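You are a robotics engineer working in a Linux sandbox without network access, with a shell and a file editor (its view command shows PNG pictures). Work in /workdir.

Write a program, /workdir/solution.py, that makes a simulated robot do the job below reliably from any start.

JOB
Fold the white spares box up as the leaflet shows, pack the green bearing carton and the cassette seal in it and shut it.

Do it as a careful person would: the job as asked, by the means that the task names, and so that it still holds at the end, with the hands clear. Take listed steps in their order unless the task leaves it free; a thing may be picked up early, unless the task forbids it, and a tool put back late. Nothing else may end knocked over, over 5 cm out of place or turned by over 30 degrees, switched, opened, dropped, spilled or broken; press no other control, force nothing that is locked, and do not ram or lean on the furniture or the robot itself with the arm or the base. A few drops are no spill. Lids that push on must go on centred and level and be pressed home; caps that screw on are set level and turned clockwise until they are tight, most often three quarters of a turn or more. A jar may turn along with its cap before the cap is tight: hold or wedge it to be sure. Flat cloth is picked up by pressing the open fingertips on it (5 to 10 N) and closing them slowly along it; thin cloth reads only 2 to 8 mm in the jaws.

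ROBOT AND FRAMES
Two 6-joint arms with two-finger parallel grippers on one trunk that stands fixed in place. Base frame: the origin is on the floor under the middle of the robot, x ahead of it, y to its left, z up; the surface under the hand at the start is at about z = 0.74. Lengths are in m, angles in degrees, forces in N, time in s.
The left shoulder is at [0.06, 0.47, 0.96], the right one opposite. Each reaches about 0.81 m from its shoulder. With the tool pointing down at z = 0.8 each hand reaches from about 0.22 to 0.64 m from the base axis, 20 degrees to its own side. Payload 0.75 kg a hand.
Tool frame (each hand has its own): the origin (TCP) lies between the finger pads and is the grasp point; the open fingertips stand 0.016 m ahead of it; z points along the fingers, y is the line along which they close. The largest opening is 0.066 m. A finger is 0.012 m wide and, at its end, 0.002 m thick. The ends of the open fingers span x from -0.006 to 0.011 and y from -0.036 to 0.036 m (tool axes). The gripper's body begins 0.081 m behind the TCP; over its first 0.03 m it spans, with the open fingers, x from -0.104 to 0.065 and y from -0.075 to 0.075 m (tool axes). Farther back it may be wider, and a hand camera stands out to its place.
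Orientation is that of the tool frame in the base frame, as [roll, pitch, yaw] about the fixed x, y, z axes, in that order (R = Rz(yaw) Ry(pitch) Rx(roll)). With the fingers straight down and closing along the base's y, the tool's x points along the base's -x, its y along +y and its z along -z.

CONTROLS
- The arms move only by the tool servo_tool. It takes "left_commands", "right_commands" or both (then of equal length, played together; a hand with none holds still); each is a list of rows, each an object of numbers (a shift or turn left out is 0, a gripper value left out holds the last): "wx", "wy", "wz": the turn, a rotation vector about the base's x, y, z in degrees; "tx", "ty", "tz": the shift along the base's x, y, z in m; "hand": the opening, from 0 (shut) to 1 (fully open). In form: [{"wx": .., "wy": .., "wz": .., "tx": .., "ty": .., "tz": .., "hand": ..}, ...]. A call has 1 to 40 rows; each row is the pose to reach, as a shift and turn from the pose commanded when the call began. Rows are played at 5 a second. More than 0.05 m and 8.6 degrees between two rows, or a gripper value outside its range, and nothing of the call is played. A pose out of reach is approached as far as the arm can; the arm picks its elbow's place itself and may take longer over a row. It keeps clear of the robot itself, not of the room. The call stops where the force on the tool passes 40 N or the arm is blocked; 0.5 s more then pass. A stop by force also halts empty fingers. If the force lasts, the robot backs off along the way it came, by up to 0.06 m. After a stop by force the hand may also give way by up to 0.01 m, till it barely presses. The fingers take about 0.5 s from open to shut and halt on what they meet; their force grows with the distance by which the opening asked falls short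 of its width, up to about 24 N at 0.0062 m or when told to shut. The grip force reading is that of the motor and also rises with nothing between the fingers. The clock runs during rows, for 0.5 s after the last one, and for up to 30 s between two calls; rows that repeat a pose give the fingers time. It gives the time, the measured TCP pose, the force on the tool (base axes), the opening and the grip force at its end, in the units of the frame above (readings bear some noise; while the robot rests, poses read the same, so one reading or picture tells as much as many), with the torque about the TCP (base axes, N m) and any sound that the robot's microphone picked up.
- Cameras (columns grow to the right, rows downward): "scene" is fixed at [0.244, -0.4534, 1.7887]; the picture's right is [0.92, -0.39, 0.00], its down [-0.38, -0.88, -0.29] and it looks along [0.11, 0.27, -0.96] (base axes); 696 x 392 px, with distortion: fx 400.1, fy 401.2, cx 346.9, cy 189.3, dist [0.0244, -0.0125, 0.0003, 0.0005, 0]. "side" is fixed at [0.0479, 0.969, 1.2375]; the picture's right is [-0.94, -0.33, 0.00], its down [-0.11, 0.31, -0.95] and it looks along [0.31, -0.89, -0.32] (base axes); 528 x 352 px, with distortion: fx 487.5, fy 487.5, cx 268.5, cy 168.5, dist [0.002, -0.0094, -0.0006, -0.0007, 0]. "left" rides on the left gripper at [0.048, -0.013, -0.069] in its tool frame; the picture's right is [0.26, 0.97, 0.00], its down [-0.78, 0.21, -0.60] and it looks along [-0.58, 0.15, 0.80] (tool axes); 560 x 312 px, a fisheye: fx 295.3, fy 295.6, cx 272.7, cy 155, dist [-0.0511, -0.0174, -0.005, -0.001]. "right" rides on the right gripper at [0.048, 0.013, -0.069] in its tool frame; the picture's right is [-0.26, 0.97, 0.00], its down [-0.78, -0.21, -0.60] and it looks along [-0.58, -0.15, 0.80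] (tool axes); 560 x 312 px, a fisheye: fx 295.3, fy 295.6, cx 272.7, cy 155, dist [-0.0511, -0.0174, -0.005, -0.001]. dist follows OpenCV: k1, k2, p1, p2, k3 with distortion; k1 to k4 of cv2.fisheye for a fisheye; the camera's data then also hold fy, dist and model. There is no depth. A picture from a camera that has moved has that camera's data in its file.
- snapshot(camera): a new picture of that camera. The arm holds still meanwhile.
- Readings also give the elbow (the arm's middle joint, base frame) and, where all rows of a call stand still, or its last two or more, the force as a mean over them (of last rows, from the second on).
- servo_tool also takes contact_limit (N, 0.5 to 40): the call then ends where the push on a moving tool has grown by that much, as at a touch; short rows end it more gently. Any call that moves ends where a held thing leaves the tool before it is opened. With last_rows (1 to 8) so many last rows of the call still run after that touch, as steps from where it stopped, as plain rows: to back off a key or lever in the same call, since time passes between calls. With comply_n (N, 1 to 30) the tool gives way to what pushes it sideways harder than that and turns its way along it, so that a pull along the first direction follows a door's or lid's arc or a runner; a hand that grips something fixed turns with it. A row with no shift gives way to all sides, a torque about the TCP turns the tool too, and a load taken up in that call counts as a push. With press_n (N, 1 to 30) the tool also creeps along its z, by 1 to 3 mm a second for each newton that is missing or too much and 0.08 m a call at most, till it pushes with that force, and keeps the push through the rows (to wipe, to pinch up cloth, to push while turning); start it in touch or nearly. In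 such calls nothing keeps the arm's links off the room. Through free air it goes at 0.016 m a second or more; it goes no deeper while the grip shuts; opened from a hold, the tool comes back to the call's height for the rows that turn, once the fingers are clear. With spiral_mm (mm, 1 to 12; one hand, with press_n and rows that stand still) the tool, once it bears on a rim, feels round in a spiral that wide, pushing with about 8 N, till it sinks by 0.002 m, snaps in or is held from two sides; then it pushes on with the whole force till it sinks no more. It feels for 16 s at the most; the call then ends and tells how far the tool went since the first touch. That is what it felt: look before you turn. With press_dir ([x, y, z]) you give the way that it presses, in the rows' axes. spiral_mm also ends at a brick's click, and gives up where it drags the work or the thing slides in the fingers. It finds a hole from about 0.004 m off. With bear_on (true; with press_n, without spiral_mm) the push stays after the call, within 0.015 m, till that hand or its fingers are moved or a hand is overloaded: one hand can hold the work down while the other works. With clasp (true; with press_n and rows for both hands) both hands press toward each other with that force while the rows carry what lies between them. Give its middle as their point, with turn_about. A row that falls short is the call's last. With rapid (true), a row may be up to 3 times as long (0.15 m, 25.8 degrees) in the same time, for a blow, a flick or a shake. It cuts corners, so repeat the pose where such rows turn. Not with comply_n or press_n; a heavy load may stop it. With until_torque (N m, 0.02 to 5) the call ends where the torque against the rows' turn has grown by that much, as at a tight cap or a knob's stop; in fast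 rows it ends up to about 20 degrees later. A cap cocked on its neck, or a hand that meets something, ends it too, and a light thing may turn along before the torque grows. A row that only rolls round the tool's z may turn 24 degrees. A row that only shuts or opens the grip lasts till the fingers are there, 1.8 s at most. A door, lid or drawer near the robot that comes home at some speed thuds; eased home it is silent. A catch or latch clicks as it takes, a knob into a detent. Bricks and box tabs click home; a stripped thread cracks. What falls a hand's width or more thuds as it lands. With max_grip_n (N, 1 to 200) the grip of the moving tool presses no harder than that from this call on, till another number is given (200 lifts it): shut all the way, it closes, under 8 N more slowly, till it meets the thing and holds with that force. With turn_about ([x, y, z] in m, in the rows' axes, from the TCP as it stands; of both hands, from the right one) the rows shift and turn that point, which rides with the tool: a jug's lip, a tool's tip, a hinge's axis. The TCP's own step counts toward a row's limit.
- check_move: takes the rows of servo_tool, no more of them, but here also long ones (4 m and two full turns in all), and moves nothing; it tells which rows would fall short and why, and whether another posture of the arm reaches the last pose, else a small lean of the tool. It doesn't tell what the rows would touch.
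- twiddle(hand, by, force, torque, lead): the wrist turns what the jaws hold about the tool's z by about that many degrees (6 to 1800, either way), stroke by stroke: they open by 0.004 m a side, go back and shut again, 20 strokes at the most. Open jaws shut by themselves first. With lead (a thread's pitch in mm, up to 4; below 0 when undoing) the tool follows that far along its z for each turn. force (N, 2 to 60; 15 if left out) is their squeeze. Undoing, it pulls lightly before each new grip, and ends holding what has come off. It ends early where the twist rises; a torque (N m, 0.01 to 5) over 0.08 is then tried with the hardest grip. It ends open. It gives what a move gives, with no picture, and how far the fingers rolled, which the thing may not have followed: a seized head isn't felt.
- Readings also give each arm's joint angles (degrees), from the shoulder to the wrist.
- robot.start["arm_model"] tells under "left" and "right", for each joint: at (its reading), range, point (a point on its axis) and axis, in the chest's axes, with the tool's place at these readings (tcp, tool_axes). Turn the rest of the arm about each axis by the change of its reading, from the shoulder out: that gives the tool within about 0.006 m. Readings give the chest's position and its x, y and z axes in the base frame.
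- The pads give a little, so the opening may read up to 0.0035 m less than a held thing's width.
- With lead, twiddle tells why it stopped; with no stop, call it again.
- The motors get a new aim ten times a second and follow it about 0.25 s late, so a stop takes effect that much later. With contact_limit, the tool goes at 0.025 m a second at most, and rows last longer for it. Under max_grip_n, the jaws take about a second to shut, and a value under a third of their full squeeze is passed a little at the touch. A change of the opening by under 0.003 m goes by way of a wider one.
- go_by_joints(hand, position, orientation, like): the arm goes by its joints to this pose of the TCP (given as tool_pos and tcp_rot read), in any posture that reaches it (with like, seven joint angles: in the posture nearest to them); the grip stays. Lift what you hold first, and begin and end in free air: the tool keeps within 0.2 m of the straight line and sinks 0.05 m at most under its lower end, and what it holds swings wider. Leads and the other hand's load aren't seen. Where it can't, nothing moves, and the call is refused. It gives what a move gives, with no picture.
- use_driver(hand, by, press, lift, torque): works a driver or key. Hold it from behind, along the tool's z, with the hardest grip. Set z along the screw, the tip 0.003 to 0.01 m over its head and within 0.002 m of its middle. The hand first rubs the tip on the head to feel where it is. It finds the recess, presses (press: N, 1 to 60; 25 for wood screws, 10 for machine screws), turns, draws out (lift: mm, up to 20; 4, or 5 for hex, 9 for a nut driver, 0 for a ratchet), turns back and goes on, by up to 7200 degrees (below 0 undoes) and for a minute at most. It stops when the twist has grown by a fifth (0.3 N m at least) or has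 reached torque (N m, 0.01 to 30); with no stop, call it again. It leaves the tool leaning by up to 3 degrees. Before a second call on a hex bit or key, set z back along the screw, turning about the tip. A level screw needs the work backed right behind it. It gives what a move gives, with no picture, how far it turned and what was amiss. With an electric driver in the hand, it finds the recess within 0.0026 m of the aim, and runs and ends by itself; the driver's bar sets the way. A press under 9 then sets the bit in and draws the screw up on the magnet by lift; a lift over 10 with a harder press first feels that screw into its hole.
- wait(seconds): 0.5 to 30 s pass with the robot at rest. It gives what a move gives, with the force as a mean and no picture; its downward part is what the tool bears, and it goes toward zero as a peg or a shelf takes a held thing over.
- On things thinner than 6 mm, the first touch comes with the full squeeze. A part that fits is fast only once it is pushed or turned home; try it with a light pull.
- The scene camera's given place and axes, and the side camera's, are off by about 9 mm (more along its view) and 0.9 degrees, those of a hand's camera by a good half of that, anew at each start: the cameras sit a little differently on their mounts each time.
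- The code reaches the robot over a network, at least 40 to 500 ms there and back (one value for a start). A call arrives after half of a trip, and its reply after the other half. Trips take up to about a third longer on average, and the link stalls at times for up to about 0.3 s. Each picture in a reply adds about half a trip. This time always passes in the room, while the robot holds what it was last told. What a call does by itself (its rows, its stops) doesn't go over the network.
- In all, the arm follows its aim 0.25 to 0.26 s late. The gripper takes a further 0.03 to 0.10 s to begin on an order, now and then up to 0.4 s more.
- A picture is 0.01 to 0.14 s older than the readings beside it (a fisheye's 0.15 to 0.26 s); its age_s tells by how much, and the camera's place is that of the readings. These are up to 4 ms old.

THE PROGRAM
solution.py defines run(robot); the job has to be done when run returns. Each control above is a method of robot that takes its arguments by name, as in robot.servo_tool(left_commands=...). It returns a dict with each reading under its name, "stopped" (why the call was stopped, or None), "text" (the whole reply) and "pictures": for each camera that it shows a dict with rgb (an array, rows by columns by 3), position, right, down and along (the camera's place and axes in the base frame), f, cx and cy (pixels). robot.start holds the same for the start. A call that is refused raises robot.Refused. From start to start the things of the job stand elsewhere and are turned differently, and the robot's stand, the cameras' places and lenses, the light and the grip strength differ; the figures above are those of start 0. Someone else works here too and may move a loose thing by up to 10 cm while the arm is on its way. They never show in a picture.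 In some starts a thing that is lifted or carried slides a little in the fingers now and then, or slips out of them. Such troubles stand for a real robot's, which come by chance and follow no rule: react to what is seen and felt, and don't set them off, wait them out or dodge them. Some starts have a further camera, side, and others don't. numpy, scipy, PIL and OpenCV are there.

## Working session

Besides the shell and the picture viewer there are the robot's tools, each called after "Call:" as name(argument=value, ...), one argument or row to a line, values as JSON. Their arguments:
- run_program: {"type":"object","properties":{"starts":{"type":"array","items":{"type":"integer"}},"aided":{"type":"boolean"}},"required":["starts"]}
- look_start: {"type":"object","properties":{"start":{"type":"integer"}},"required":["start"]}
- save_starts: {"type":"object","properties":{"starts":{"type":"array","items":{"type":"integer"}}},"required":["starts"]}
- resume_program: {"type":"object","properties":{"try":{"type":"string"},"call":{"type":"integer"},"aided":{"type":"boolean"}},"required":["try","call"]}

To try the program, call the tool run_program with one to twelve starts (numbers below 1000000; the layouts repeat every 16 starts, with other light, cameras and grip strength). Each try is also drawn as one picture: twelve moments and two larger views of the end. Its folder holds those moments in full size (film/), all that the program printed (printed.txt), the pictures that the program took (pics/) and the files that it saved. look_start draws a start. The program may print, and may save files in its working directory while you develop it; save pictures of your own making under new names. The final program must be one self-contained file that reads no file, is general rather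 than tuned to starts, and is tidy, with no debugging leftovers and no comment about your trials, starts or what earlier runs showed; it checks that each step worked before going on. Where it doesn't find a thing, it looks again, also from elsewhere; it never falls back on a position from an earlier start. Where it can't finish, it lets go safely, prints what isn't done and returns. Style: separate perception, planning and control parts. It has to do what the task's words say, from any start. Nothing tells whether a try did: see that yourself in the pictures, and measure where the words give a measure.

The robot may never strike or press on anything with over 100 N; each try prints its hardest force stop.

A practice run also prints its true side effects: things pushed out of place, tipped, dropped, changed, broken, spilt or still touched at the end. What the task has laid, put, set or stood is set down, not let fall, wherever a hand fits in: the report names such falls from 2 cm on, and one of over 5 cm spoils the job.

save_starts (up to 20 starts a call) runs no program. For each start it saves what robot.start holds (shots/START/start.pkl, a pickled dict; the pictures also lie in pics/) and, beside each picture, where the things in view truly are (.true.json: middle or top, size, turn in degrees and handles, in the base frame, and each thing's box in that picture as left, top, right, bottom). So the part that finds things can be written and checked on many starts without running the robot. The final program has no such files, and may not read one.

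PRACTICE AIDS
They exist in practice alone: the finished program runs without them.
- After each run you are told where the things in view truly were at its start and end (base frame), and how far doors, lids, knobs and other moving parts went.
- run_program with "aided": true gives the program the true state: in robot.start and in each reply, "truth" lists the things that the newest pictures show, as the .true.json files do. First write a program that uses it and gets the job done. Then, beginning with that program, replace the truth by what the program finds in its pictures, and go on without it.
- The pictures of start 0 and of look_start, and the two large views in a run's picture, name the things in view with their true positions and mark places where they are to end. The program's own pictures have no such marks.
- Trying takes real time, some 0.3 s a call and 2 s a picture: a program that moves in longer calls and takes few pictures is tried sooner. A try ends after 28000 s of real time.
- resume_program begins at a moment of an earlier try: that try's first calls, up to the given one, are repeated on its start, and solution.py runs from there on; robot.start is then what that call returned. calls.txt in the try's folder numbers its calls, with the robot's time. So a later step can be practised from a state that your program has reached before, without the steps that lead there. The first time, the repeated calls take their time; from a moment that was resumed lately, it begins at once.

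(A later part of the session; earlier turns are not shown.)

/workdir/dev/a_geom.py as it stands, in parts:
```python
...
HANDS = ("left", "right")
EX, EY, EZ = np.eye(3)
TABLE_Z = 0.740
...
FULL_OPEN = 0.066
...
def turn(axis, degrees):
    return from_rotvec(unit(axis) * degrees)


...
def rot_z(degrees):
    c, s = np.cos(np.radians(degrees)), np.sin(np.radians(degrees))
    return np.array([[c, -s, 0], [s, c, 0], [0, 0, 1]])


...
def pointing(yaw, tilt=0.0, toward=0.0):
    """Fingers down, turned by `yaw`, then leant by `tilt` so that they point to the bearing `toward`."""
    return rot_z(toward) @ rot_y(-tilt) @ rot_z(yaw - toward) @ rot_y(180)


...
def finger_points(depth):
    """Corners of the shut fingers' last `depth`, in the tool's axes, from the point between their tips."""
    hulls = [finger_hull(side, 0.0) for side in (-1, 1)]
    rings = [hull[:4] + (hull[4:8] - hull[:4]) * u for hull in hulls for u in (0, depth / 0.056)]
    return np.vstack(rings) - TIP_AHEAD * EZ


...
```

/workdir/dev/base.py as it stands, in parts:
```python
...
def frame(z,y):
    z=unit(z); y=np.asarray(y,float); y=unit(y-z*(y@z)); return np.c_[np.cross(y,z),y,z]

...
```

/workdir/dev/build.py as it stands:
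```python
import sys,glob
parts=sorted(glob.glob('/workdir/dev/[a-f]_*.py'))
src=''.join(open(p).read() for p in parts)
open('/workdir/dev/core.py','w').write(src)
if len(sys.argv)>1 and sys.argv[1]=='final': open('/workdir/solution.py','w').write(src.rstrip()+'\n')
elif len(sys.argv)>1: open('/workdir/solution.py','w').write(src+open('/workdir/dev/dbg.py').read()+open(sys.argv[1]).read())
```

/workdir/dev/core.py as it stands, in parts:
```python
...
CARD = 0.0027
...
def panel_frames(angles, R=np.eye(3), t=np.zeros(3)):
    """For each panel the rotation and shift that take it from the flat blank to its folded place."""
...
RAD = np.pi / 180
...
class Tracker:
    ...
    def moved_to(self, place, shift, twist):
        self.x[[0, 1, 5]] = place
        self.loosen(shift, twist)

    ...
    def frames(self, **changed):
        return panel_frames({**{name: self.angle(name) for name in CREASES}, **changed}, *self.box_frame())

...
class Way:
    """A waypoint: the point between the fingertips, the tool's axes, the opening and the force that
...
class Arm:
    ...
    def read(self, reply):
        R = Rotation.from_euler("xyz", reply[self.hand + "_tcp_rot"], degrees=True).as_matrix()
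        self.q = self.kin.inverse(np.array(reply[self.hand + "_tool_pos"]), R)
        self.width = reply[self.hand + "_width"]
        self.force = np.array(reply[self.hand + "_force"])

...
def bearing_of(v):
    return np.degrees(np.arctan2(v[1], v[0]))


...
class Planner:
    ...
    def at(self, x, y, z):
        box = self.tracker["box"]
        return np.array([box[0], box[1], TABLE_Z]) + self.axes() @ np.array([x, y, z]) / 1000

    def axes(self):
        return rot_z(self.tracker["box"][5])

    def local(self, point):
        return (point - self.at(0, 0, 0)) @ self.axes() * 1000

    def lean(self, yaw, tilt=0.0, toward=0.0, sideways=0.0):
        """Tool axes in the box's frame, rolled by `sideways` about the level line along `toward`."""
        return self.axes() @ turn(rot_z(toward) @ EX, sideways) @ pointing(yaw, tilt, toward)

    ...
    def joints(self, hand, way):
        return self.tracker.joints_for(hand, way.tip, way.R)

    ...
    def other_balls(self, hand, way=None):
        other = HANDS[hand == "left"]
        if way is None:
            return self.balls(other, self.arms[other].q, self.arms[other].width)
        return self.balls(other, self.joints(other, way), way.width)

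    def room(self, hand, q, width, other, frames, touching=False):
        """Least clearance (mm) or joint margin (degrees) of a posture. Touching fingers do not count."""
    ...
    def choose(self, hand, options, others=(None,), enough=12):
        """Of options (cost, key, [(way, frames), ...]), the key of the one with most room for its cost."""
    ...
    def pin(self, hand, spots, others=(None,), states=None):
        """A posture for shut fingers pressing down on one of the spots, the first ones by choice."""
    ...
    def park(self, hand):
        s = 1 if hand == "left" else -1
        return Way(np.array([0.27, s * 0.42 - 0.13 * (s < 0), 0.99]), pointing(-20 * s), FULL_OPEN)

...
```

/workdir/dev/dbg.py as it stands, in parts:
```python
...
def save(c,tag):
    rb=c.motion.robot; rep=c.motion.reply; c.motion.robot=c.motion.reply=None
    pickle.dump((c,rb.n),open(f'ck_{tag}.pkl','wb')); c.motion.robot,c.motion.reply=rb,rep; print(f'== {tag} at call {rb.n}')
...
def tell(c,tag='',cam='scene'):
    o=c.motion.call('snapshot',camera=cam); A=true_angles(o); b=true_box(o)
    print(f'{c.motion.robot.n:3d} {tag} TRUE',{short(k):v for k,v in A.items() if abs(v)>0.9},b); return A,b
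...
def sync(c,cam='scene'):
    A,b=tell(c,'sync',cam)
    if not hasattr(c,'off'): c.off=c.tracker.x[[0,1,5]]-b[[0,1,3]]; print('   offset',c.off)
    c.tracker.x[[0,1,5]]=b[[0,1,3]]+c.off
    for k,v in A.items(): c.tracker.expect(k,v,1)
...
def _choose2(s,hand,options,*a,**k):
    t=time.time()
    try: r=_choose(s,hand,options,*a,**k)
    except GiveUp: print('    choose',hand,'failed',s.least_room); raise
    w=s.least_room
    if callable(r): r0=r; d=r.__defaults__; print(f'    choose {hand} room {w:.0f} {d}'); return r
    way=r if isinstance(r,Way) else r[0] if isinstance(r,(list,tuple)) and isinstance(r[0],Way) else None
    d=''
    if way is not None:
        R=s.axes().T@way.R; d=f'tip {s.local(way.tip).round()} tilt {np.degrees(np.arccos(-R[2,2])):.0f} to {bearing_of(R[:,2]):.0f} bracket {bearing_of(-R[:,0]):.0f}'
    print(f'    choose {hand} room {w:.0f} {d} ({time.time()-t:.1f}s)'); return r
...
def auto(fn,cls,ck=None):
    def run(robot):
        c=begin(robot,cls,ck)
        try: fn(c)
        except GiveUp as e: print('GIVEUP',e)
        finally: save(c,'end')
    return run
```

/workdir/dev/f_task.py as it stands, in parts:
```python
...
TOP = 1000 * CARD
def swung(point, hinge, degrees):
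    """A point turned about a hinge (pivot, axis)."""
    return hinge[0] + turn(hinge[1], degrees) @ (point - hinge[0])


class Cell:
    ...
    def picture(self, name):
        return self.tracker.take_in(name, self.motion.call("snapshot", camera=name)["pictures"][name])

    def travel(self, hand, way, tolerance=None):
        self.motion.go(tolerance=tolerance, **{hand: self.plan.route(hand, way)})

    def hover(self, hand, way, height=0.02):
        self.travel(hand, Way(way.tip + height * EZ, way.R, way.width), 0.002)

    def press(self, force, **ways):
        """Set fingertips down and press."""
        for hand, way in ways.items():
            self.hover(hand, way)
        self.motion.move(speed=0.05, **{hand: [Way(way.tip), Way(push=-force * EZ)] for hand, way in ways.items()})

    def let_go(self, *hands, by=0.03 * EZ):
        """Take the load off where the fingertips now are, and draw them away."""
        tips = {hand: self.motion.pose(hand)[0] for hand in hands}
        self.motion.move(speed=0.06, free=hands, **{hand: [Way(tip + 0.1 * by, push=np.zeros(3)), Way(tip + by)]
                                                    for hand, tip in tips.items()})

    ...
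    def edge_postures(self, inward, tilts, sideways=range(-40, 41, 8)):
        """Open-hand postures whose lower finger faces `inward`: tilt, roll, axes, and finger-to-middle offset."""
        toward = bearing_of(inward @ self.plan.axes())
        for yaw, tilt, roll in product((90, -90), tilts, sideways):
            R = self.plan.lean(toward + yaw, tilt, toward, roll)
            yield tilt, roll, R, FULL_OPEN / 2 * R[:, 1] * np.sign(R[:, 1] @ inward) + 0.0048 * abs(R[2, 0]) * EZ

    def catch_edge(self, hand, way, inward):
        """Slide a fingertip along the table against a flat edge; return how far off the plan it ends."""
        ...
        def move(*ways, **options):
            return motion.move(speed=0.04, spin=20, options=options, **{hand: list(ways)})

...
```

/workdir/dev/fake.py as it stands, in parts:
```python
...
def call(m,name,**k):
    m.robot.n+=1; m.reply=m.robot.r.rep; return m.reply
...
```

Call:
resume_program(
  try="026_start11",
  call=80,
  aided=true,
)

```text
start 11: the program ran to its end; ended at 352 s after 52 calls; force stops 0; side effects: none; picture: runs/027_start11/film.png
truly, at the start (base frame, m): white spares box middle [0.476, -0.253, 0.741], turned 171.0 degrees; green bearing carton middle [0.411, 0.088, 0.754], turned -12.0 degrees; white spares box inside top [0.475, -0.254, 0.743], turned 171.0 degrees; cassette seal middle [0.436, 0.18, 0.752], turned 165.0 degrees; white spares box back wall middle [0.455, -0.378, 0.741], turned to -0.0 degrees (shut 90.0, open 0.0); white spares box right side middle [0.356, -0.233, 0.741], turned to 0.0 degrees (shut 90.0, open 0.0); white spares box right back ear middle [0.335, -0.357, 0.741], turned to 0.0 degrees (shut 90.0, open 0.0); white spares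 box left side middle [0.596, -0.273, 0.741], turned to 0.0 degrees (shut 90.0, open 0.0); white spares box left back ear middle [0.575, -0.397, 0.741], turned to 0.0 degrees (shut 90.0, open 0.0); white spares box lid middle [0.435, -0.498, 0.741], turned to 0.0 degrees (shut 90.0, open 0.0); white spares box front wall middle [0.496, -0.128, 0.741], turned to -0.0 degrees (shut 90.0, open 0.0); blue order tray middle [0.423, 0.134, 0.746], turned -15.0 degrees; white spares box right lid wing middle [0.324, -0.483, 0.741], turned to 0.0 degrees (shut 90.0, open 0.0); white spares box right front ear middle [0.377, -0.107, 0.741], turned to -0.0 degrees (shut 90.0, open 0.0); white spares box wall top middle [0.501, -0.1, 0.741], turned to -0.0 degrees (shut 90.0, open 0.0); white spares box left lid wing middle [0.545, -0.519, 0.741], turned to 0.0 degrees (shut 90.0, open 0.0)
truly, at the end (base frame, m): white spares box middle [0.418, -0.234, 0.742], turned -179.0 degrees; green bearing carton middle [0.411, 0.088, 0.754], turned -12.0 degrees; white spares box inside top [0.418, -0.236, 0.743], turned -179.0 degrees; cassette seal middle [0.436, 0.18, 0.752], turned 165.0 degrees; white spares box right front ear middle [0.341, -0.142, 0.774], turned to 99.5 degrees (shut 90.0, open 0.0); white spares box inner wall middle [0.416, -0.051, 0.741], turned to 0.1 degrees (shut 90.0, open 0.0); white spares box wall top middle [0.416, -0.079, 0.742], turned to -0.1 degrees (shut 90.0, open 0.0); white spares box left front ear middle [0.491, -0.136, 0.772], turned to 91.7 degrees (shut 90.0, open 0.0); white spares box front wall middle [0.417, -0.107, 0.742], turned to 0.0 degrees (shut 90.0, open 0.0); white spares box right side middle [0.315, -0.235, 0.766],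 turned to 73.5 degrees (shut 90.0, open 0.0); blue order tray middle [0.423, 0.134, 0.746], turned -15.0 degrees; white spares box left side middle [0.52, -0.233, 0.766], turned to 77.1 degrees (shut 90.0, open 0.0); white spares box right back ear middle [0.343, -0.329, 0.773], turned to 98.3 degrees (shut 90.0, open 0.0); white spares box left back ear middle [0.494, -0.329, 0.772], turned to 93.5 degrees (shut 90.0, open 0.0); white spares box back wall middle [0.42, -0.361, 0.741], turned to 0.0 degrees (shut 90.0, open 0.0); box leaflet middle [0.827, -0.217, 0.873], turned -95.0 degrees
truly, parts that move: white spares box back wall turns from 90 (shut) to 0 (open) degrees: -0 at the start, -0 to 0.1 on the way, 0 at the end; white spares box right side turns from 90 (shut) to 0 (open) degrees: 0 at the start, 0 to 138.9 on the way, 73.5 at the end; white spares box right back ear turns from 90 (shut) to 0 (open) degrees: 0 at the start, -6.7 to 167.5 on the way, 98.3 at the end; white spares box left side turns from 90 (shut) to 0 (open) degrees: 0 at the start, 0 to 137.1 on the way, 77.1 at the end; white spares box left back ear turns from 90 (shut) to 0 (open) degrees: 0 at the start, -3.8 to 159.8 on the way, 93.5 at the end; white spares box lid turns from 90 (shut) to 0 (open) degrees: 0 at the start, 0 to 0 on the way, -0 at the end; white spares box front wall turns from 90 (shut) to 0 (open) degrees: -0 at the start, -0 to 0.7 on the way, 0 at the end; white spares box right lid wing turns from 90 (shut) to 0 (open) degrees: 0 at the start, 0 to 1.3 on the way, 1.1 at the end
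 81 sync TRUE {'near': 82.3, 'nbe': -1.2, 'nfe': -1.2, 'far': 80.6, 'fbe': -1.0, 'ffe': -1.0, 'nw': 1.2} [  0.423  -0.229   0.741 -18.      0.   ]
    choose right room 6 tip [-99. -20.  19.] tilt 4 to 0 bracket 90 (0.0s)
 88 sync TRUE {'near': 82.3, 'nbe': -1.2, 'nfe': -1.1, 'far': 80.6, 'fbe': -1.0, 'nw': 1.2} [ 0.415 -0.24   0.741 -1.     0.   ]
    choose right room 12 tip [133. 137.  16.] tilt 16 to 38 bracket 38 (0.0s)
    choose left room 12 tip [-68. 186.   5.] tilt 30 to -35 bracket -94 (0.1s)
    choose right room 12 tip [ 127. -138.   17.] tilt 0 to 18 bracket 18 (0.0s)
 97 far back ear | r [ 79.4 -57.2  25.6] e[ 1.4 -0.1  0.8] F[-6. -3.  2.] w0 fbe=160 far=75 nfe=-1 near=82 nbe=-1 fw=1 [414 -241 742 -1 0]
100  TRUE {'nfe': -1.1, 'fbe': 93.7, 'far': 74.3, 'fw': 1.3, 'nbe': -1.2, 'near': 82.3} [ 0.414 -0.241  0.742 -1.     0.   ]
    choose right room 12 tip [-130. -137.   17.] tilt 0 to 28 bracket 28 (0.0s)
103 near back ear | r [-73.5 -57.9  24.6] e[ 0.7 -0.  -0. ] F[ 5.  2. -2.] w0 nbe=168 near=72 nfe=-1 fbe=94 far=74 nw=1 [422 -238 742 1 0]
106  TRUE {'nbe': 98.4, 'nfe': -1.1, 'near': 71.6, 'fbe': 93.6, 'nw': 1.2} [ 0.422 -0.238  0.742  1.     0.   ]
    choose right room 12 tip [133. 137.  16.] tilt 16 to 38 bracket 38 (0.0s)
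113 far front ear | r [81.1 58.8 26.9] e[1.5 2.1 2.5] F[-5. -4.  2.] w0 ffe=157 far=78 nfe=-1 fbe=94 near=72 nbe=98 fw=1 [420 -238 742 0 0]
116  TRUE {'nfe': -1.0, 'ffe': 91.7, 'far': 77.1, 'near': 71.6, 'fbe': 93.6, 'nbe': 98.3} [ 0.42  -0.238  0.742  0.     0.   ]
118 sync TRUE {'nfe': -1.0, 'ffe': 91.7, 'far': 77.1, 'near': 71.6, 'fbe': 93.5, 'nbe': 98.3} [ 0.419 -0.236  0.742  0.     0.   ]
    choose right room 12 tip [-135.  137.   10.] tilt 0 to 49 bracket 49 (0.0s)
    choose left room 6 tip [ 67. 188.   5.] tilt 43 to -75 bracket 34 (0.2s)
    choose right room 12 tip [-134.  137.   10.] tilt 0 to 79 bracket 79 (0.0s)
127 near front ear | r [-85.   57.   26.9] e[-0.6  0.5  0.4] F[ 5.  4. -4.] w0 nfe=169 near=74 ffe=92 nbe=98 far=77 fbe=94 nw=1 [419 -236 742 1 0]
130  TRUE {'nfe': 99.5, 'ffe': 91.7, 'near': 73.5, 'far': 77.1, 'nbe': 98.3, 'fbe': 93.5} [ 0.419 -0.236  0.742  1.     0.   ]
132 sync TRUE {'nfe': 99.5, 'ffe': 91.7, 'near': 73.5, 'far': 77.1, 'nbe': 98.3, 'fbe': 93.5} [ 0.418 -0.234  0.742  1.     0.   ]
== end at call 132
```

View /workdir/runs/027_start11/film.png

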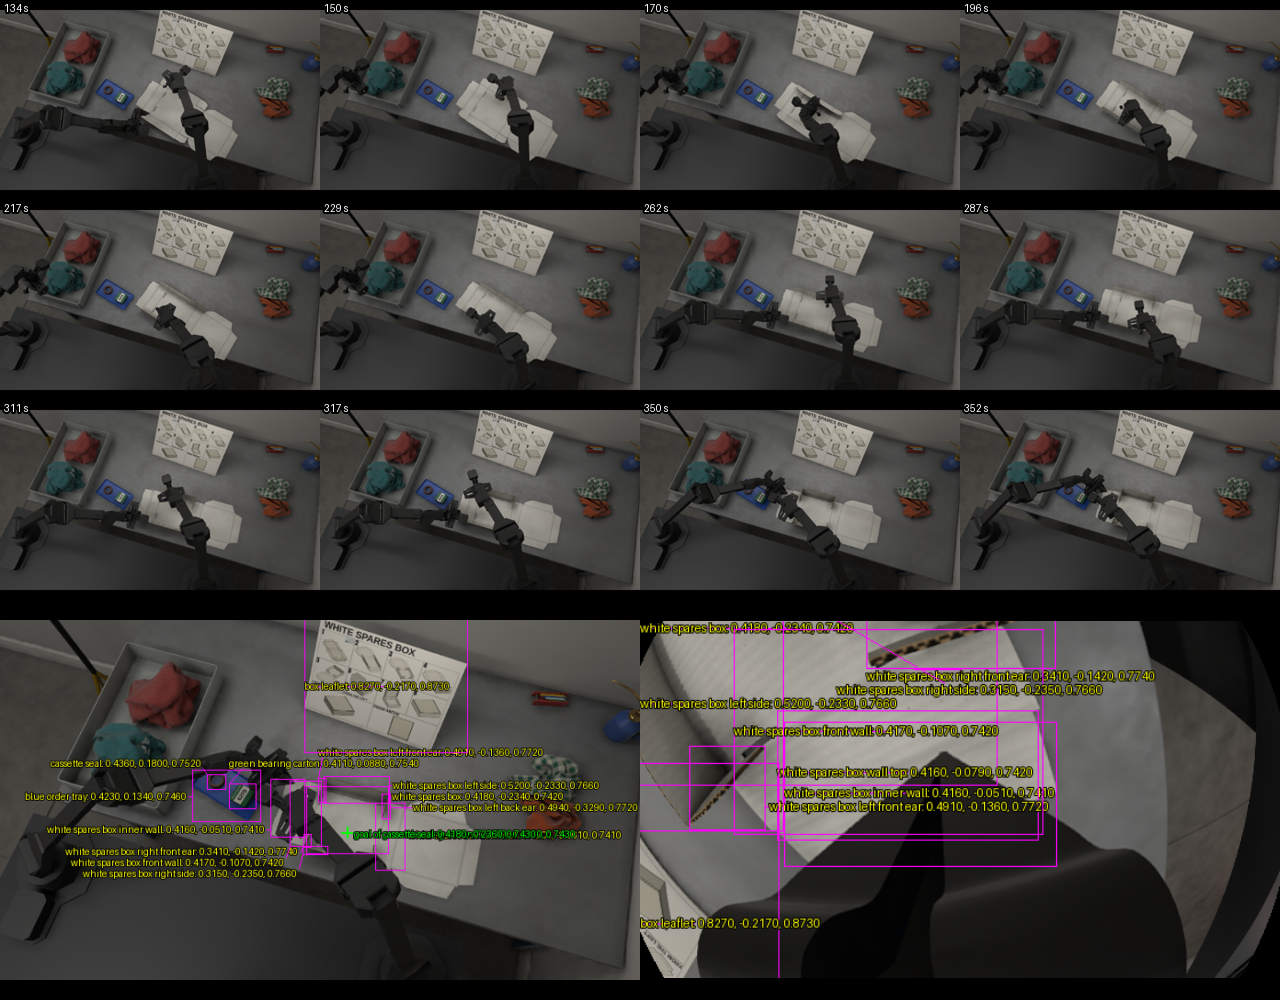

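```bash
cd /workdir; python - <<'E'
import re
s=open('dev/f_task.py').read().rstrip()+'''

    def nudge_side(self, side, hand="right"):
        """Push a side wall upright again."""
        plan, s = self.plan, 1 if side == "far" else -1
        states, options = [self.tracker.frames(**{side: angle})[side] for angle in (50, 70, 92)], []
        away = bearing_of(plan.hinge(side)[0] - self.arms[hand].kin.shoulder)
        for tilt, swerve, yaw in product((0, 8, 16), (0, -50, 50), range(-120, 121, 30)):
            R = pointing(away + yaw, tilt, away + swerve)
            hull = finger_points(0.012) @ R.T
            ways = [Way(face @ [s * 0.1345, 0, 0] + t - ((hull @ face[:, 2]).max() + CARD / 2) * face[:, 2], R, 0.0)
                    for face, t in states]
            options.append((tilt / 3 + abs(yaw) / 100, ways, [(way, {}) for way in ways]))
        ways = plan.choose(hand, options)
        self.hover(hand, ways[0], 0.04)
        self.motion.move(speed=0.06, **{hand: ways})
        self.note(side, [hand])
        self.let_go(hand, by=0.04 * EZ + 0.01 * s * plan.axes() @ EX)

    def raise_front(self):
        """Lift the front wall by the edge of its inner wall while the other hand pins the floor."""
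        plan, motion, tracker = self.plan, self.motion, self.tracker
        hinge, inward, options = plan.hinge("front"), -plan.axes() @ EY, []
        angles = np.array([0, 6, 12, 20, 30, 40, 50, 60, 70, 80, 90, 97])
        for along, (tilt, roll, R, centre) in product((0, -20, -82), self.edge_postures(inward, (12, 18))):
            ways = []
            for angle in angles:
                spin = turn(hinge[1], -np.clip(angle - 30, 0, 50) / 50 * (38 - tilt))
                point = plan.at(along, 205.5 - np.clip(angle - 30, 0, 30) / 2.5, 0)
                ways.append(Way(swung(point, hinge, angle) + spin @ centre, spin @ R, FULL_OPEN))
            options.append((abs(roll) / 10 + abs(along) / 20 + tilt / 6, ways, [(ways[i], {}) for i in (0, 4, 7, 11)]))
        ways = plan.choose("left", options, [plan.park("right")])
        self.press(16, right=plan.pin("right", [plan.at(0, y, TOP) for y in (20, 0, -20, -40)], ways[::3] + ways[-1:]))
        shift = self.catch_edge("left", ways[0], inward)
        for way, angle in zip(ways, angles):
            hold = np.clip((60 - angle) / 30, 0, 1)
            way.tip, way.push = way.tip + shift * hold, turn(hinge[1], angle) @ (5 * hold * inward + 2 * EZ)
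        for part in (ways[:4], ways[4:7], ways[7:10], ways[10:]):
            motion.move(speed=0.06, left=part)
            self.note("up")
        motion.call("wait", seconds=6)
        motion.move(speed=0.08, left=[Way(way.tip, way.R, push=0 * EZ) for way in ways[:4:-1]])
        self.let_go(*HANDS, by=0.04 * EZ)
        self.note("free")
'''
open('dev/f_task.py','w').write(s)
E
cat > tmp/x.py <<'E'
def main(c):
    plan=c.plan
    c.travel('left',plan.park('left')); c.travel('right',plan.park('right')); sync(c)
    for side in('near','far'): c.nudge_side(side)
    c.travel('right',plan.park('right')); sync(c); save(c,'nudged')
    c.raise_front()
    c.travel('left',plan.park('left')); c.travel('right',plan.park('right')); sync(c)
run=auto(main,Cell,('027','end'))
E
python dev/build.py tmp/x.py; python dev/fake.py
```

```text
    choose right room 12 tip [-134.    0.   19.] tilt 0 to 41 bracket 41 (0.0s)
    choose right room 12 tip [134.   0.  19.] tilt 0 to 27 bracket 27 (0.0s)
    choose left room 12 tip [-83. 173.   7.] tilt 14 to -57 bracket 0 (0.1s)
    choose right room 12 tip [-0. 20.  3.] tilt 0 to 5 bracket 5 (0.0s)
```

Call:
resume_program(
  try="027_start11",
  call=132,
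  aided=true,
)

```text
start 11: the program ran to its end; ended at 441 s after 28 calls; force stops 0; side effects: none; picture: runs/028_start11/film.png
truly, at the start (base frame, m): white spares box middle [0.476, -0.253, 0.741], turned 171.0 degrees; green bearing carton middle [0.411, 0.088, 0.754], turned -12.0 degrees; white spares box inside top [0.475, -0.254, 0.743], turned 171.0 degrees; cassette seal middle [0.436, 0.18, 0.752], turned 165.0 degrees; white spares box back wall middle [0.455, -0.378, 0.741], turned to -0.0 degrees (shut 90.0, open 0.0); white spares box right side middle [0.356, -0.233, 0.741], turned to 0.0 degrees (shut 90.0, open 0.0); white spares box right back ear middle [0.335, -0.357, 0.741], turned to 0.0 degrees (shut 90.0, open 0.0); white spares box left side middle [0.596, -0.273, 0.741], turned to 0.0 degrees (shut 90.0, open 0.0); white spares box left back ear middle [0.575, -0.397, 0.741], turned to 0.0 degrees (shut 90.0, open 0.0); white spares box lid middle [0.435, -0.498, 0.741], turned to 0.0 degrees (shut 90.0, open 0.0); white spares box front wall middle [0.496, -0.128, 0.741], turned to -0.0 degrees (shut 90.0, open 0.0); blue order tray middle [0.423, 0.134, 0.746], turned -15.0 degrees; white spares box right lid wing middle [0.324, -0.483, 0.741], turned to 0.0 degrees (shut 90.0, open 0.0); white spares box right front ear middle [0.377, -0.107, 0.741], turned to -0.0 degrees (shut 90.0, open 0.0); white spares box wall top middle [0.501, -0.1, 0.741], turned to -0.0 degrees (shut 90.0, open 0.0); white spares box left lid wing middle [0.545, -0.519, 0.741], turned to 0.0 degrees (shut 90.0, open 0.0)
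truly, at the end (base frame, m): white spares box middle [0.407, -0.24, 0.741], turned -178.0 degrees; green bearing carton middle [0.411, 0.088, 0.754], turned -12.0 degrees; white spares box inside top [0.407, -0.242, 0.743], turned -178.0 degrees; cassette seal middle [0.436, 0.18, 0.752], turned 165.0 degrees; teal t-shirt middle [0.423, 0.452, 0.794], its own corners (two of the hem, then the upper outer ends) [[0.483, 0.459, 0.746], [0.472, 0.485, 0.745], [0.504, 0.453, 0.758], [0.461, 0.548, 0.783]], the middle of its top edge [0.403, 0.502, 0.848], 10% lying open; white spares box right lid wing middle [0.306, -0.496, 0.742], turned to 1.1 degrees (shut 90.0, open 0.0); white spares box lid middle [0.418, -0.488, 0.741], turned to -0.0 degrees (shut 90.0, open 0.0); white spares box lid flap middle [0.423, -0.605, 0.741], turned to 0.0 degrees (shut 90.0, open 0.0); white spares box right back ear middle [0.336, -0.337, 0.772], turned to 98.2 degrees (shut 90.0, open 0.0); white spares box back wall middle [0.413, -0.366, 0.741], turned to 0.0 degrees (shut 90.0, open 0.0); grey laundry tote middle [0.53, 0.44, 0.782], turned 180.0 degrees; white spares box left lid wing middle [0.53, -0.486, 0.742], turned to 1.2 degrees (shut 90.0, open 0.0); white spares box left back ear middle [0.484, -0.333, 0.771], turned to 93.5 degrees (shut 90.0, open 0.0); white spares box right side middle [0.305, -0.244, 0.766], turned to 76.3 degrees (shut 90.0, open 0.0); blue order tray middle [0.423, 0.134, 0.746], turned -15.0 degrees; red t-shirt middle [0.64, 0.431, 0.796], its own corners (two of the hem, then the upper outer ends) [[0.701, 0.368, 0.745], [0.694, 0.415, 0.746], [0.643, 0.55, 0.745], [0.736, 0.431, 0.745]], the middle of its top edge [0.634, 0.498, 0.817], 12%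 lying open
truly, parts that move: white spares box back wall turns from 90 (shut) to 0 (open) degrees: -0 at the start, -0 to 0.1 on the way, 0 at the end; white spares box right side turns from 90 (shut) to 0 (open) degrees: 0 at the start, 0 to 85.3 on the way, 76.3 at the end; white spares box right back ear turns from 90 (shut) to 0 (open) degrees: 0 at the start, -1.2 to 167.5 on the way, 98.2 at the end; white spares box left side turns from 90 (shut) to 0 (open) degrees: 0 at the start, 0 to 81.2 on the way, 80.4 at the end; white spares box left back ear turns from 90 (shut) to 0 (open) degrees: 0 at the start, -1 to 159.8 on the way, 93.5 at the end; white spares box lid turns from 90 (shut) to 0 (open) degrees: 0 at the start, -0.1 to 0 on the way, -0 at the end; white spares box front wall turns from 90 (shut) to 0 (open) degrees: -0 at the start, -0 to 1 on the way, 0.9 at the end; white spares box right lid wing turns from 90 (shut) to 0 (open) degrees: 0 at the start, 0 to 1.2 on the way, 1.1 at the end
135 sync TRUE {'nw': 1.1, 'nbe': 98.3, 'fw': 1.2, 'fbe': 93.5, 'near': 73.5} [ 0.418 -0.234  0.742  1.     0.   ]
    choose right room 12 tip [-134.    0.   19.] tilt 0 to 41 bracket 41 (0.0s)
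137 near | r [-107.9    1.    39.5] e[-0.6  1.  -0.3] F[-5. -3.  1.] w0 near=76 nfe=99 nbe=98 ffe=92 fbe=94 far=77 nw=1 [427 -235 741 0 0]
    choose right room 12 tip [134.   0.  19.] tilt 0 to 27 bracket 27 (0.0s)
140 far | r [107.5   0.8  39.8] e[0.8 0.7 0. ] F[13.  6. -3.] w0 far=80 ffe=92 fbe=94 nfe=99 nbe=98 near=76 fw=1 [407 -236 742 2 0]
143 sync TRUE {'nw': 1.1, 'nbe': 98.2, 'fw': 1.2, 'fbe': 93.5, 'near': 76.3} [ 0.407 -0.236  0.741  2.     0.   ]
== nudged at call 143
    choose left room 11 tip [-23. 173.   8.] tilt 27 to -28 bracket -180 (0.1s)
    choose right room 12 tip [ -0. -20.   3.] tilt 0 to -90 bracket -90 (0.1s)
150 in | l [-20.1 171.8   7.5] e[ 2.7 -1.4  0.3] F[-3. 20.  7.] w66 | r [  0.2 -23.9   2.8] e[ 0.2 -3.9  0.1] F[-1. -3. 25.] w0 nfe=99 near=76 nbe=98 far=80 fbe=94 ffe=92 [408 -240 741 2 0]
151 up | l [-44.2 144.6  50. ] e[-24.1 -21.4   6.8] F[ 1. -0. -6.] w66 | r [  0.2 -23.9   2.9] e[ 0.2 -3.9  0.2] F[-0. -3. 26.] w0 nfe=99 front=1 near=76 nbe=98 far=80 fbe=94 ffe=92 [408 -240 741 2 0]
152 up | l [-34.5 127.   89. ] e[-12.6  -6.5   1.3] F[ 5. -9. -3.] w66 | r [  0.2 -23.9   2.9] e[ 0.2 -3.9  0.2] F[ 0. -2. 25.] w0 nfe=99 near=76 nbe=98 far=80 fbe=94 front=1 ffe=92 nw=1 [408 -240 741 2 0]
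153 up | l [-30.5  88.1 116.9] e[-7.7 -5.3  3.6] F[ 2. -6.  1.] w66 | r [  0.2 -23.8   2.9] e[ 0.2 -3.8  0.2] F[-1. -3. 26.] w0 near=76 nbe=98 nfe=99 far=80 fbe=94 front=1 ffe=92 nw=1 [408 -240 741 2 0]
154 up | l [-32.   60.9 115.2] e[-9.2 -5.3  0.9] F[-6. 14.  1.] w66 | r [  0.2 -23.8   2.9] e[ 0.2 -3.8  0.2] F[-1. -2. 24.] w0 near=76 nbe=98 nfe=99 far=80 fbe=94 front=1 ffe=92 nw=1 [408 -240 741 2 0]
157 free | l [-19.7 147.  118.4] e[-0.7 -0.   2.7] F[ 2. -0. -5.] w66 | r [  0.9 -24.   43.2] e[ 0.7 -0.2  0.3] F[-0. -0. -6.] w0 nbe=98 near=76 fbe=94 far=80 nfe=99 ffe=92 [407 -240 741 2 0]
160 sync TRUE {'nw': 1.1, 'nbe': 98.2, 'fw': 1.2, 'fbe': 93.5, 'near': 76.3} [ 0.407 -0.24   0.741  2.     0.   ]
== end at call 160
```

```bash
cd /workdir; ls runs | tail -3; ls runs/028_start11 runs/028_start11/film; tail -5 dev/f_task.py
```

```text
026_start11
027_start11
028_start11
runs/028_start11:
calls.txt
ck_end.pkl
ck_nudged.pkl
film
film.png
pics
printed.txt
solution.py

runs/028_start11/film:
00_217s.png
01_229s.png
02_262s.png
03_277s.png
04_313s.png
05_331s.png
06_352s.png
07_366s.png
08_392s.png
09_413s.png
10_441s.png
11_441s.png
            self.note("up")
        motion.call("wait", seconds=6)
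        motion.move(speed=0.08, left=[Way(way.tip, way.R, push=0 * EZ) for way in ways[:4:-1]])
        self.let_go(*HANDS, by=0.04 * EZ)
        self.note("free")
```

View /workdir/runs/028_start11/film.png

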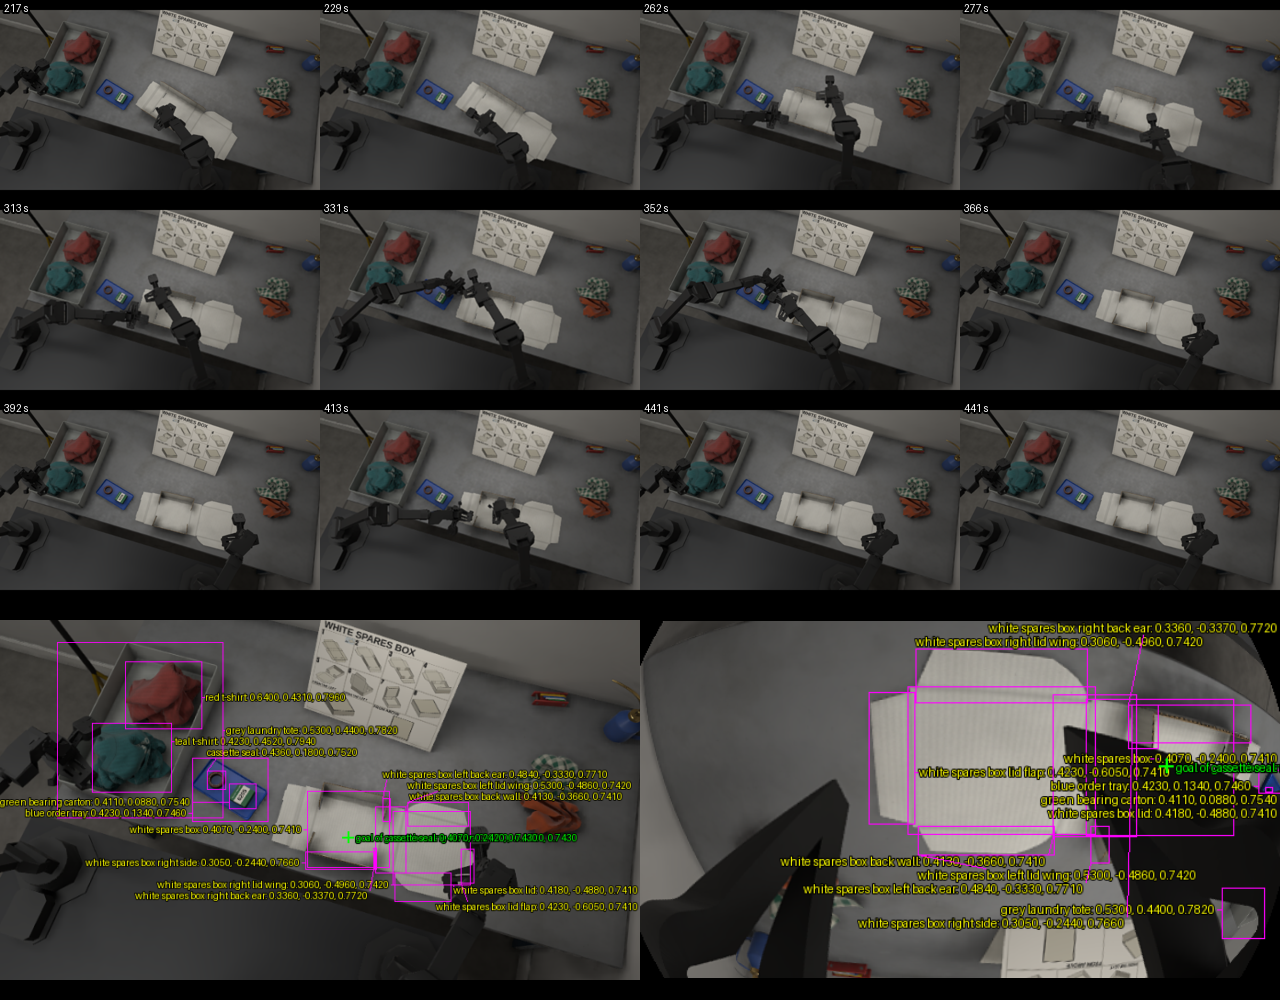

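```bash
cd /workdir; python - <<'E'
s=open('dev/f_task.py').read()
i=s.index('    def nudge_side')
s=s[:i]+'''    def side_grips(self, side, along, yaws=(90, -90)):
        """Postures that grip a side wall upright: cost, tip and axes in the box's frame."""
        s = 1 if side == "far" else -1
        for yaw, roll in product(yaws, (0, -12, 12, -24, 24)):
            axes = self.plan.axes().T @ self.plan.lean(yaw, 3, 90 + 90 * s, roll)
            yield abs(roll) / 5, np.array([s * 0.0975, along / 1000, 0.02]), axes

    def carried(self, grip, place, lift=0.0, push=None):
        """The waypoint of a grip when the box is at `place` (x, y, heading)."""
        spin = rot_z(place[2])
        return Way(np.array([place[0], place[1], TABLE_Z + lift]) + spin @ grip[0], spin @ grip[1], 0.0, push)

    def take_side(self, grip, hand="right"):
        here = self.carried(grip, self.tracker.x[[0, 1, 5]])
        outward = self.plan.axes() @ EX * np.sign(grip[0][0])
        astride = Way(here.tip + 0.007 * outward, here.R, 0.04)
        self.hover(hand, astride, 0.05)
        self.motion.move(speed=0.08, **{hand: [astride, Way(here.tip, width=0.012, push=-3 * EZ), Way(width=0.0), Way(), Way()]})

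    def raise_front(self):
        """Tip the box up by its near side, get a finger under the front's edge, and raise the front wall."""
        plan, motion, tracker = self.plan, self.motion, self.tracker
        hinge, place, options = plan.hinge("front"), tracker.x[[0, 1, 5]], []
        angles = np.array([4, 15, 30, 45, 60, 75, 85, 95])
        for along, toward, tilt, yaw in product((-20, -80), (-90, -75, -60, -45), (40, 44), (90, -90)):
            R = plan.lean(toward + yaw, tilt, toward)
            across = R[:, 1] * np.sign(R[2, 1])
            ways = [Way(swung(plan.at(along, 190, 0), hinge, angle) + across * width / 2, R, width)
                    for angle, width in zip(angles, np.linspace(FULL_OPEN, 0.025, len(angles)))]
            options.append(((toward + 90) / 10 + (tilt - 40) / 4 + (along + 80) / 30, ways, [(way, {}) for way in ways[::7]]))
        ways = plan.choose("left", options, [plan.park("right")])
        grip = plan.choose("right", [(cost + (30 - along) / 15, grip, [(self.carried(grip, place, lift), {}) for lift in (0, 0.03)])
                                     for along in (30, 10, -10, -30) for cost, *grip in self.side_grips("near", along)],
                           ways[::2] + ways[-1:])
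        self.take_side(grip)
        self.note("grip")
        outside = Way(ways[0].tip + plan.axes() @ [0, 0.028, 0], ways[0].R, FULL_OPEN)
        self.hover("left", outside)
        motion.move(speed=0.05, right=[self.carried(grip, place, 0.03, 1 * EZ)], left=[outside])
        self.note("lifted"); tell(self); self.picture("left")
        motion.move(speed=0.05, left=ways[:1])
        motion.move(speed=0.04, left=ways[1:2], right=[self.carried(grip, place, 0, -8 * EZ)])
        self.note("lowered")
        for part in (ways[2:4], ways[4:6], ways[6:]):
            motion.move(speed=0.06, left=part)
            self.note("up")
        motion.call("wait", seconds=6)
        motion.move(speed=0.08, left=ways[:2:-1])
        self.let_go("left", by=0.04 * EZ + plan.axes() @ [0, 0.02, 0])
        self.note("free")
        self.grip = grip
'''
open('dev/f_task.py','w').write(s)
E
cat > tmp/x.py <<'E'
def main(c):
    plan=c.plan
    c.raise_front()
run=auto(main,Cell,('028','nudged'))
E
python dev/build.py tmp/x.py; python dev/fake.py
```

```text
    choose left room 9 tip [-80. 165.  27.] tilt 40 to -90 bracket 0 (0.0s)
    choose right room 12  (0.0s)
```

Call:
resume_program(
  try="028_start11",
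  call=143,
  aided=true,
)

```text
start 11: the program ran to its end; ended at 426 s after 14 calls; force stops 0; side effects: spares box right side is still touched; picture: runs/029_start11/film.png
truly, at the start (base frame, m): white spares box middle [0.476, -0.253, 0.741], turned 171.0 degrees; green bearing carton middle [0.411, 0.088, 0.754], turned -12.0 degrees; white spares box inside top [0.475, -0.254, 0.743], turned 171.0 degrees; cassette seal middle [0.436, 0.18, 0.752], turned 165.0 degrees; white spares box back wall middle [0.455, -0.378, 0.741], turned to -0.0 degrees (shut 90.0, open 0.0); white spares box right side middle [0.356, -0.233, 0.741], turned to 0.0 degrees (shut 90.0, open 0.0); white spares box right back ear middle [0.335, -0.357, 0.741], turned to 0.0 degrees (shut 90.0, open 0.0); white spares box left side middle [0.596, -0.273, 0.741], turned to 0.0 degrees (shut 90.0, open 0.0); white spares box left back ear middle [0.575, -0.397, 0.741], turned to 0.0 degrees (shut 90.0, open 0.0); white spares box lid middle [0.435, -0.498, 0.741], turned to 0.0 degrees (shut 90.0, open 0.0); white spares box front wall middle [0.496, -0.128, 0.741], turned to -0.0 degrees (shut 90.0, open 0.0); blue order tray middle [0.423, 0.134, 0.746], turned -15.0 degrees; white spares box right lid wing middle [0.324, -0.483, 0.741], turned to 0.0 degrees (shut 90.0, open 0.0); white spares box right front ear middle [0.377, -0.107, 0.741], turned to -0.0 degrees (shut 90.0, open 0.0); white spares box wall top middle [0.501, -0.1, 0.741], turned to -0.0 degrees (shut 90.0, open 0.0); white spares box left lid wing middle [0.545, -0.519, 0.741], turned to 0.0 degrees (shut 90.0, open 0.0)
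truly, at the end (base frame, m): white spares box middle [0.401, -0.24, 0.741], turned -179.0 degrees; green bearing carton middle [0.411, 0.088, 0.754], turned -12.0 degrees; white spares box inside top [0.401, -0.242, 0.743], turned -179.0 degrees; cassette seal middle [0.436, 0.18, 0.752], turned 165.0 degrees; white spares box right side middle [0.303, -0.242, 0.767], turned to 86.6 degrees (shut 90.0, open 0.0); white spares box right back ear middle [0.333, -0.335, 0.768], turned to 98.2 degrees (shut 90.0, open 0.0); white spares box inner wall middle [0.399, -0.087, 0.805], turned to 1.4 degrees (shut 90.0, open 0.0); white spares box wall top middle [0.399, -0.104, 0.783], turned to 1.4 degrees (shut 90.0, open 0.0); white spares box right front ear middle [0.331, -0.148, 0.768], turned to 99.2 degrees (shut 90.0, open 0.0); white spares box back wall middle [0.404, -0.367, 0.742], turned to 0.1 degrees (shut 90.0, open 0.0); white spares box front wall middle [0.399, -0.122, 0.761], turned to 50.2 degrees (shut 90.0, open 0.0); white spares box left back ear middle [0.476, -0.335, 0.771], turned to 93.5 degrees (shut 90.0, open 0.0); white spares box left front ear middle [0.471, -0.141, 0.771], turned to 91.5 degrees (shut 90.0, open 0.0); white spares box left side middle [0.502, -0.238, 0.766], turned to 80.4 degrees (shut 90.0, open 0.0); white spares box right lid wing middle [0.294, -0.494, 0.742], turned to 1.1 degrees (shut 90.0, open 0.0); white spares box lid middle [0.406, -0.488, 0.742], turned to -0.1 degrees (shut 90.0, open 0.0)
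truly, parts that move: white spares box back wall turns from 90 (shut) to 0 (open) degrees: -0 at the start, -0 to 0.2 on the way, 0.1 at the end; white spares box right side turns from 90 (shut) to 0 (open) degrees: 0 at the start, 0 to 86.8 on the way, 86.6 at the end; white spares box right back ear turns from 90 (shut) to 0 (open) degrees: 0 at the start, 0 to 98.3 on the way, 98.2 at the end; white spares box left side turns from 90 (shut) to 0 (open) degrees: 0 at the start, 0 to 80.5 on the way, 80.4 at the end; white spares box left back ear turns from 90 (shut) to 0 (open) degrees: 0 at the start, 0 to 93.5 on the way, 93.5 at the end; white spares box lid turns from 90 (shut) to 0 (open) degrees: 0 at the start, -0.1 to 0 on the way, -0.1 at the end; white spares box front wall turns from 90 (shut) to 0 (open) degrees: -0 at the start, -0 to 90.4 on the way, 50.2 at the end; white spares box right lid wing turns from 90 (shut) to 0 (open) degrees: 0 at the start, 0 to 1.1 on the way, 1.1 at the end
    choose left room 9 tip [-80. 165.  27.] tilt 40 to -90 bracket 0 (0.0s)
    choose right room 12  (0.0s)
145 grip | l [-118.8  661.6  247.3] e[-3.5  0.7 -2.7] F[ 2.  0. -1.] w66 | r [-98.  -29.5  18.6] e[-0.5  0.5 -1.4] F[-5. -3.  2.] w2 near=86 nbe=98 nfe=99 fbe=94 far=80 ffe=92 nw=1 [402 -236 742 2 0]
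147 lifted | l [-79.5 192.   27.3] e[ 0.5 -0.6 -0.1] F[-3.  6.  4.] w66 | r [-97.1 -29.3  49.2] e[ 0.4  0.7 -0.8] F[-1. -0. -7.] w2 near=79 nbe=98 nfe=99 ffe=92 fbe=94 far=80 nw=1 [402 -235 759 2 8]
148  TRUE {'near': 79.0, 'nbe': 98.2, 'nfe': 99.3, 'ffe': 91.5, 'fbe': 93.5, 'far': 80.4, 'nw': 1.1} [ 0.402 -0.235  0.759  2.     8.   ]
151 lowered | l [-79.7 166.2  39.1] e[ 0.3  1.9 -3.2] F[ 1. -3. -7.] w60 | r [-99.5 -31.4  18.4] e[-2.  -1.4 -1.6] F[ 1.  1. 12.] w2 near=87 nbe=98 inner=6 nfe=99 rim=6 front=13 ffe=92 fbe=94 far=80 nw=1 [401 -240 742 1 0]
152 up | l [-79.6 147.6  75.7] e[ 0.4  1.1 -2.8] F[-1.  0. -7.] w49 | r [-99.4 -31.4  18.2] e[-1.9 -1.4 -1.8] F[ 1.  1. 15.] w2 near=87 nbe=98 inner=7 nfe=99 rim=8 front=38 ffe=92 fbe=94 far=80 nw=1 [401 -240 741 1 0]
153 up | l [-79.2 113.1  96.7] e[ 0.8  1.5 -1.6] F[-7. 12.  1.] w37 | r [-99.4 -31.5  18.2] e[-1.9 -1.5 -1.8] F[ 1.  1. 14.] w2 near=87 nbe=98 inner=6 nfe=99 rim=8 front=68 ffe=92 fbe=94 far=80 nw=1 [401 -240 741 1 0]
154 up | l [-78.7  85.7  97.9] e[1.3 0.1 0.2] F[-6. 13.  3.] w25 | r [-99.4 -31.5  18.2] e[-1.9 -1.5 -1.8] F[-0.  0. 14.] w2 near=87 nbe=98 inner=6 nfe=99 rim=7 front=89 ffe=92 fbe=94 far=80 nw=1 [401 -240 741 1 0]
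157 free | l [-80.  168.  118.5] e[ 0.   0.7 -0.2] F[  5. -10.  -5.] w49 | r [-99.3 -31.5  18.2] e[-1.8 -1.5 -1.8] F[ 0.  1. 14.] w2 near=87 nbe=98 inner=1 rim=1 nfe=99 front=50 fbe=94 ffe=92 far=80 nw=1 [401 -240 741 1 0]
== end at call 157
```

```bash
cd /workdir; cat >> dev/f_task.py <<'E'

    def slide_held(self, grip, goal, hand="right"):
        start = self.tracker.x[[0, 1, 5]]
        ways = [self.carried(grip, start + (goal - start) * u, 0, -1 * EZ) for u in np.linspace(0, 1, 6)]
        self.motion.move(speed=0.06, spin=15, **{hand: ways})
        self.motion.move(**{hand: [Way(width=0.03, push=0 * EZ), Way()]})
        self.tracker.moved_to(goal, 0.006, 4)
        self.let_go(hand, by=0.055 * EZ)

    def roll_over(self):
        """One finger rolls the inner wall over and down, the other backs the front wall, and they close."""
        plan, motion, tracker, lever = self.plan, self.motion, self.tracker, 28
        rest = tracker.angle("front")
        stages = [(front, 0, 22) for front in (rest - 12, rest, (rest + 90) / 2, 90)] + [(90, *stage) for stage in (
            (15, 22), (30, 22), (50, 22), (70, 22), (90, 22), (110, 18), (130, 10), (150, 4), (165, 0), (180, 0))]
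        options = []
        for along, yaw, roll in product((0, -15, -30), (0, 180), (0, 8, 16, 24)):
            ways = []
            for front, bend, tilt in stages:
                face, t = panel_frames({"front": front, "rim": bend / 2, "inner": bend / 2}, t=EZ * CARD / 2)["inner"]
                if bend:
                    tip = 1000 * (face @ [0, (158 + lever) / 1000, -CARD / 2] + t) + [0, 2 * max(np.cos(bend * RAD), 0), 0]
                else:
                    tip = 1000 * (face @ [0, 0.2055, -CARD / 2] + t) + [0, 2, lever - 47.5]
                R = plan.lean(yaw, tilt, -90, roll)
                width = 40 if bend <= 90 else (103.5 - tip[1]) / np.cos(tilt * RAD)
                across = R[:, 1] * np.sign(R[:, 1] @ plan.axes() @ EY)
                force = 240 / lever * face[:, 2] * (front == 90) * (1 if bend else 0.5)
                push = plan.axes() @ [0, min(force[1], -4 * (bend > 90)), force[2]]
                ways.append(Way(plan.at(along, *tip[1:]) + across * width / 2000, R,
                                (width - np.clip((bend - 90) / 15, 0, 4)) / 1000, push))
            options.append((abs(along) / 10 + roll / 4, ways, [(ways[i], {}) for i in (0, 3, 8, 11, 13)]))
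        ways = plan.choose("left", options, [plan.park("right")])
        self.press(18, right=plan.pin("right", [plan.at(0, y, TOP) for y in (20, 0, -20, -40)], ways[3::2]))
        self.hover("left", ways[0], 0.04)
        motion.move(speed=0.06, left=ways[:4], right=[Way(push=plan.axes() @ [0, 2, -18])])
        self.note("up")
        for part in (ways[4:6], ways[6:8], ways[8:9], ways[9:10], ways[10:11], ways[11:12], ways[12:13], ways[13:]):
            motion.move(speed=0.04, left=part)
            self.note("roll")
        motion.move(left=[Way(width=0.0), Way(), Way(), Way()])
        self.note("shut")
        motion.move(left=[Way(push=0 * EZ), Way(width=0.03), Way()])
        self.let_go(*HANDS, by=0.05 * EZ)
        self.note("free")
E
cat > tmp/x.py <<'E'
def main(c):
    plan=c.plan
    c.travel('left',plan.park('left')); sync(c)
    c.slide_held(c.grip,np.array([.375,-.13,0]))
    c.travel('right',plan.park('right')); sync(c); save(c,'st3')
    c.roll_over()
    c.travel('left',plan.park('left')); c.travel('right',plan.park('right')); sync(c)
run=auto(main,Cell,('029','end'))
E
python dev/build.py tmp/x.py; python dev/fake.py
```

```text
    choose left failed -38.06803282400117
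GIVEUP the left hand finds no posture with enough room
```

```bash
cd /workdir; python - <<'E'
s=open('dev/dbg.py').read()
s=s.replace("    except GiveUp: print('    choose',hand,'failed',s.least_room); raise",
"""    except GiveUp:
        print('    choose',hand,'failed',s.least_room)
        other=np.vstack([s.other_balls(hand,w) for w in (a[0] if a else k.get('others',(None,)))])
        res=sorted(((min(rs:=[s.room(hand,s.joints(hand,w),w.width,other,f,True) for w,f in p]),i,rs,p) for i,(_,_,p) in enumerate(options)),key=lambda e:-e[0])
        for _,i,rs,p in res[:3]:
            j=int(np.argmin(rs)); print('      option',i,np.round(rs),'worst q',s.joints(hand,p[j][0]).round(),'tip',s.local(p[j][0].tip).round())
        raise""")
open('dev/dbg.py','w').write(s)
E
python dev/build.py tmp/x.py; python dev/fake.py
```

```text
    choose left failed -38.06803282400117
      option 16 [-38.  29.  21.   9.   6.] worst q [-46.  54.  93. -42.  21. -13.] tip [-30. 223. -49.]
      option 8 [-38.  27.  19.   6.   4.] worst q [-45.  55.  90. -39.  23. -14.] tip [-15. 223. -49.]
      option 0 [-38.  26.  17.   4.   0.] worst q [-43.  56.  87. -37.  25. -15.] tip [  0. 223. -49.]
GIVEUP the left hand finds no posture with enough room
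```

```bash
cd /workdir; sed -i "s/    plan=c.plan/    plan=c.plan; c.tracker.expect('front',50,5)/" tmp/x.py; python dev/build.py tmp/x.py; python dev/fake.py
```

```text
    choose left room 8 tip [-14. 205.  37.] tilt 23 to -71 bracket 180 (0.0s)
    choose right room 12 tip [  2. -36.   4.] tilt 22 to 94 bracket 41 (0.4s)
```

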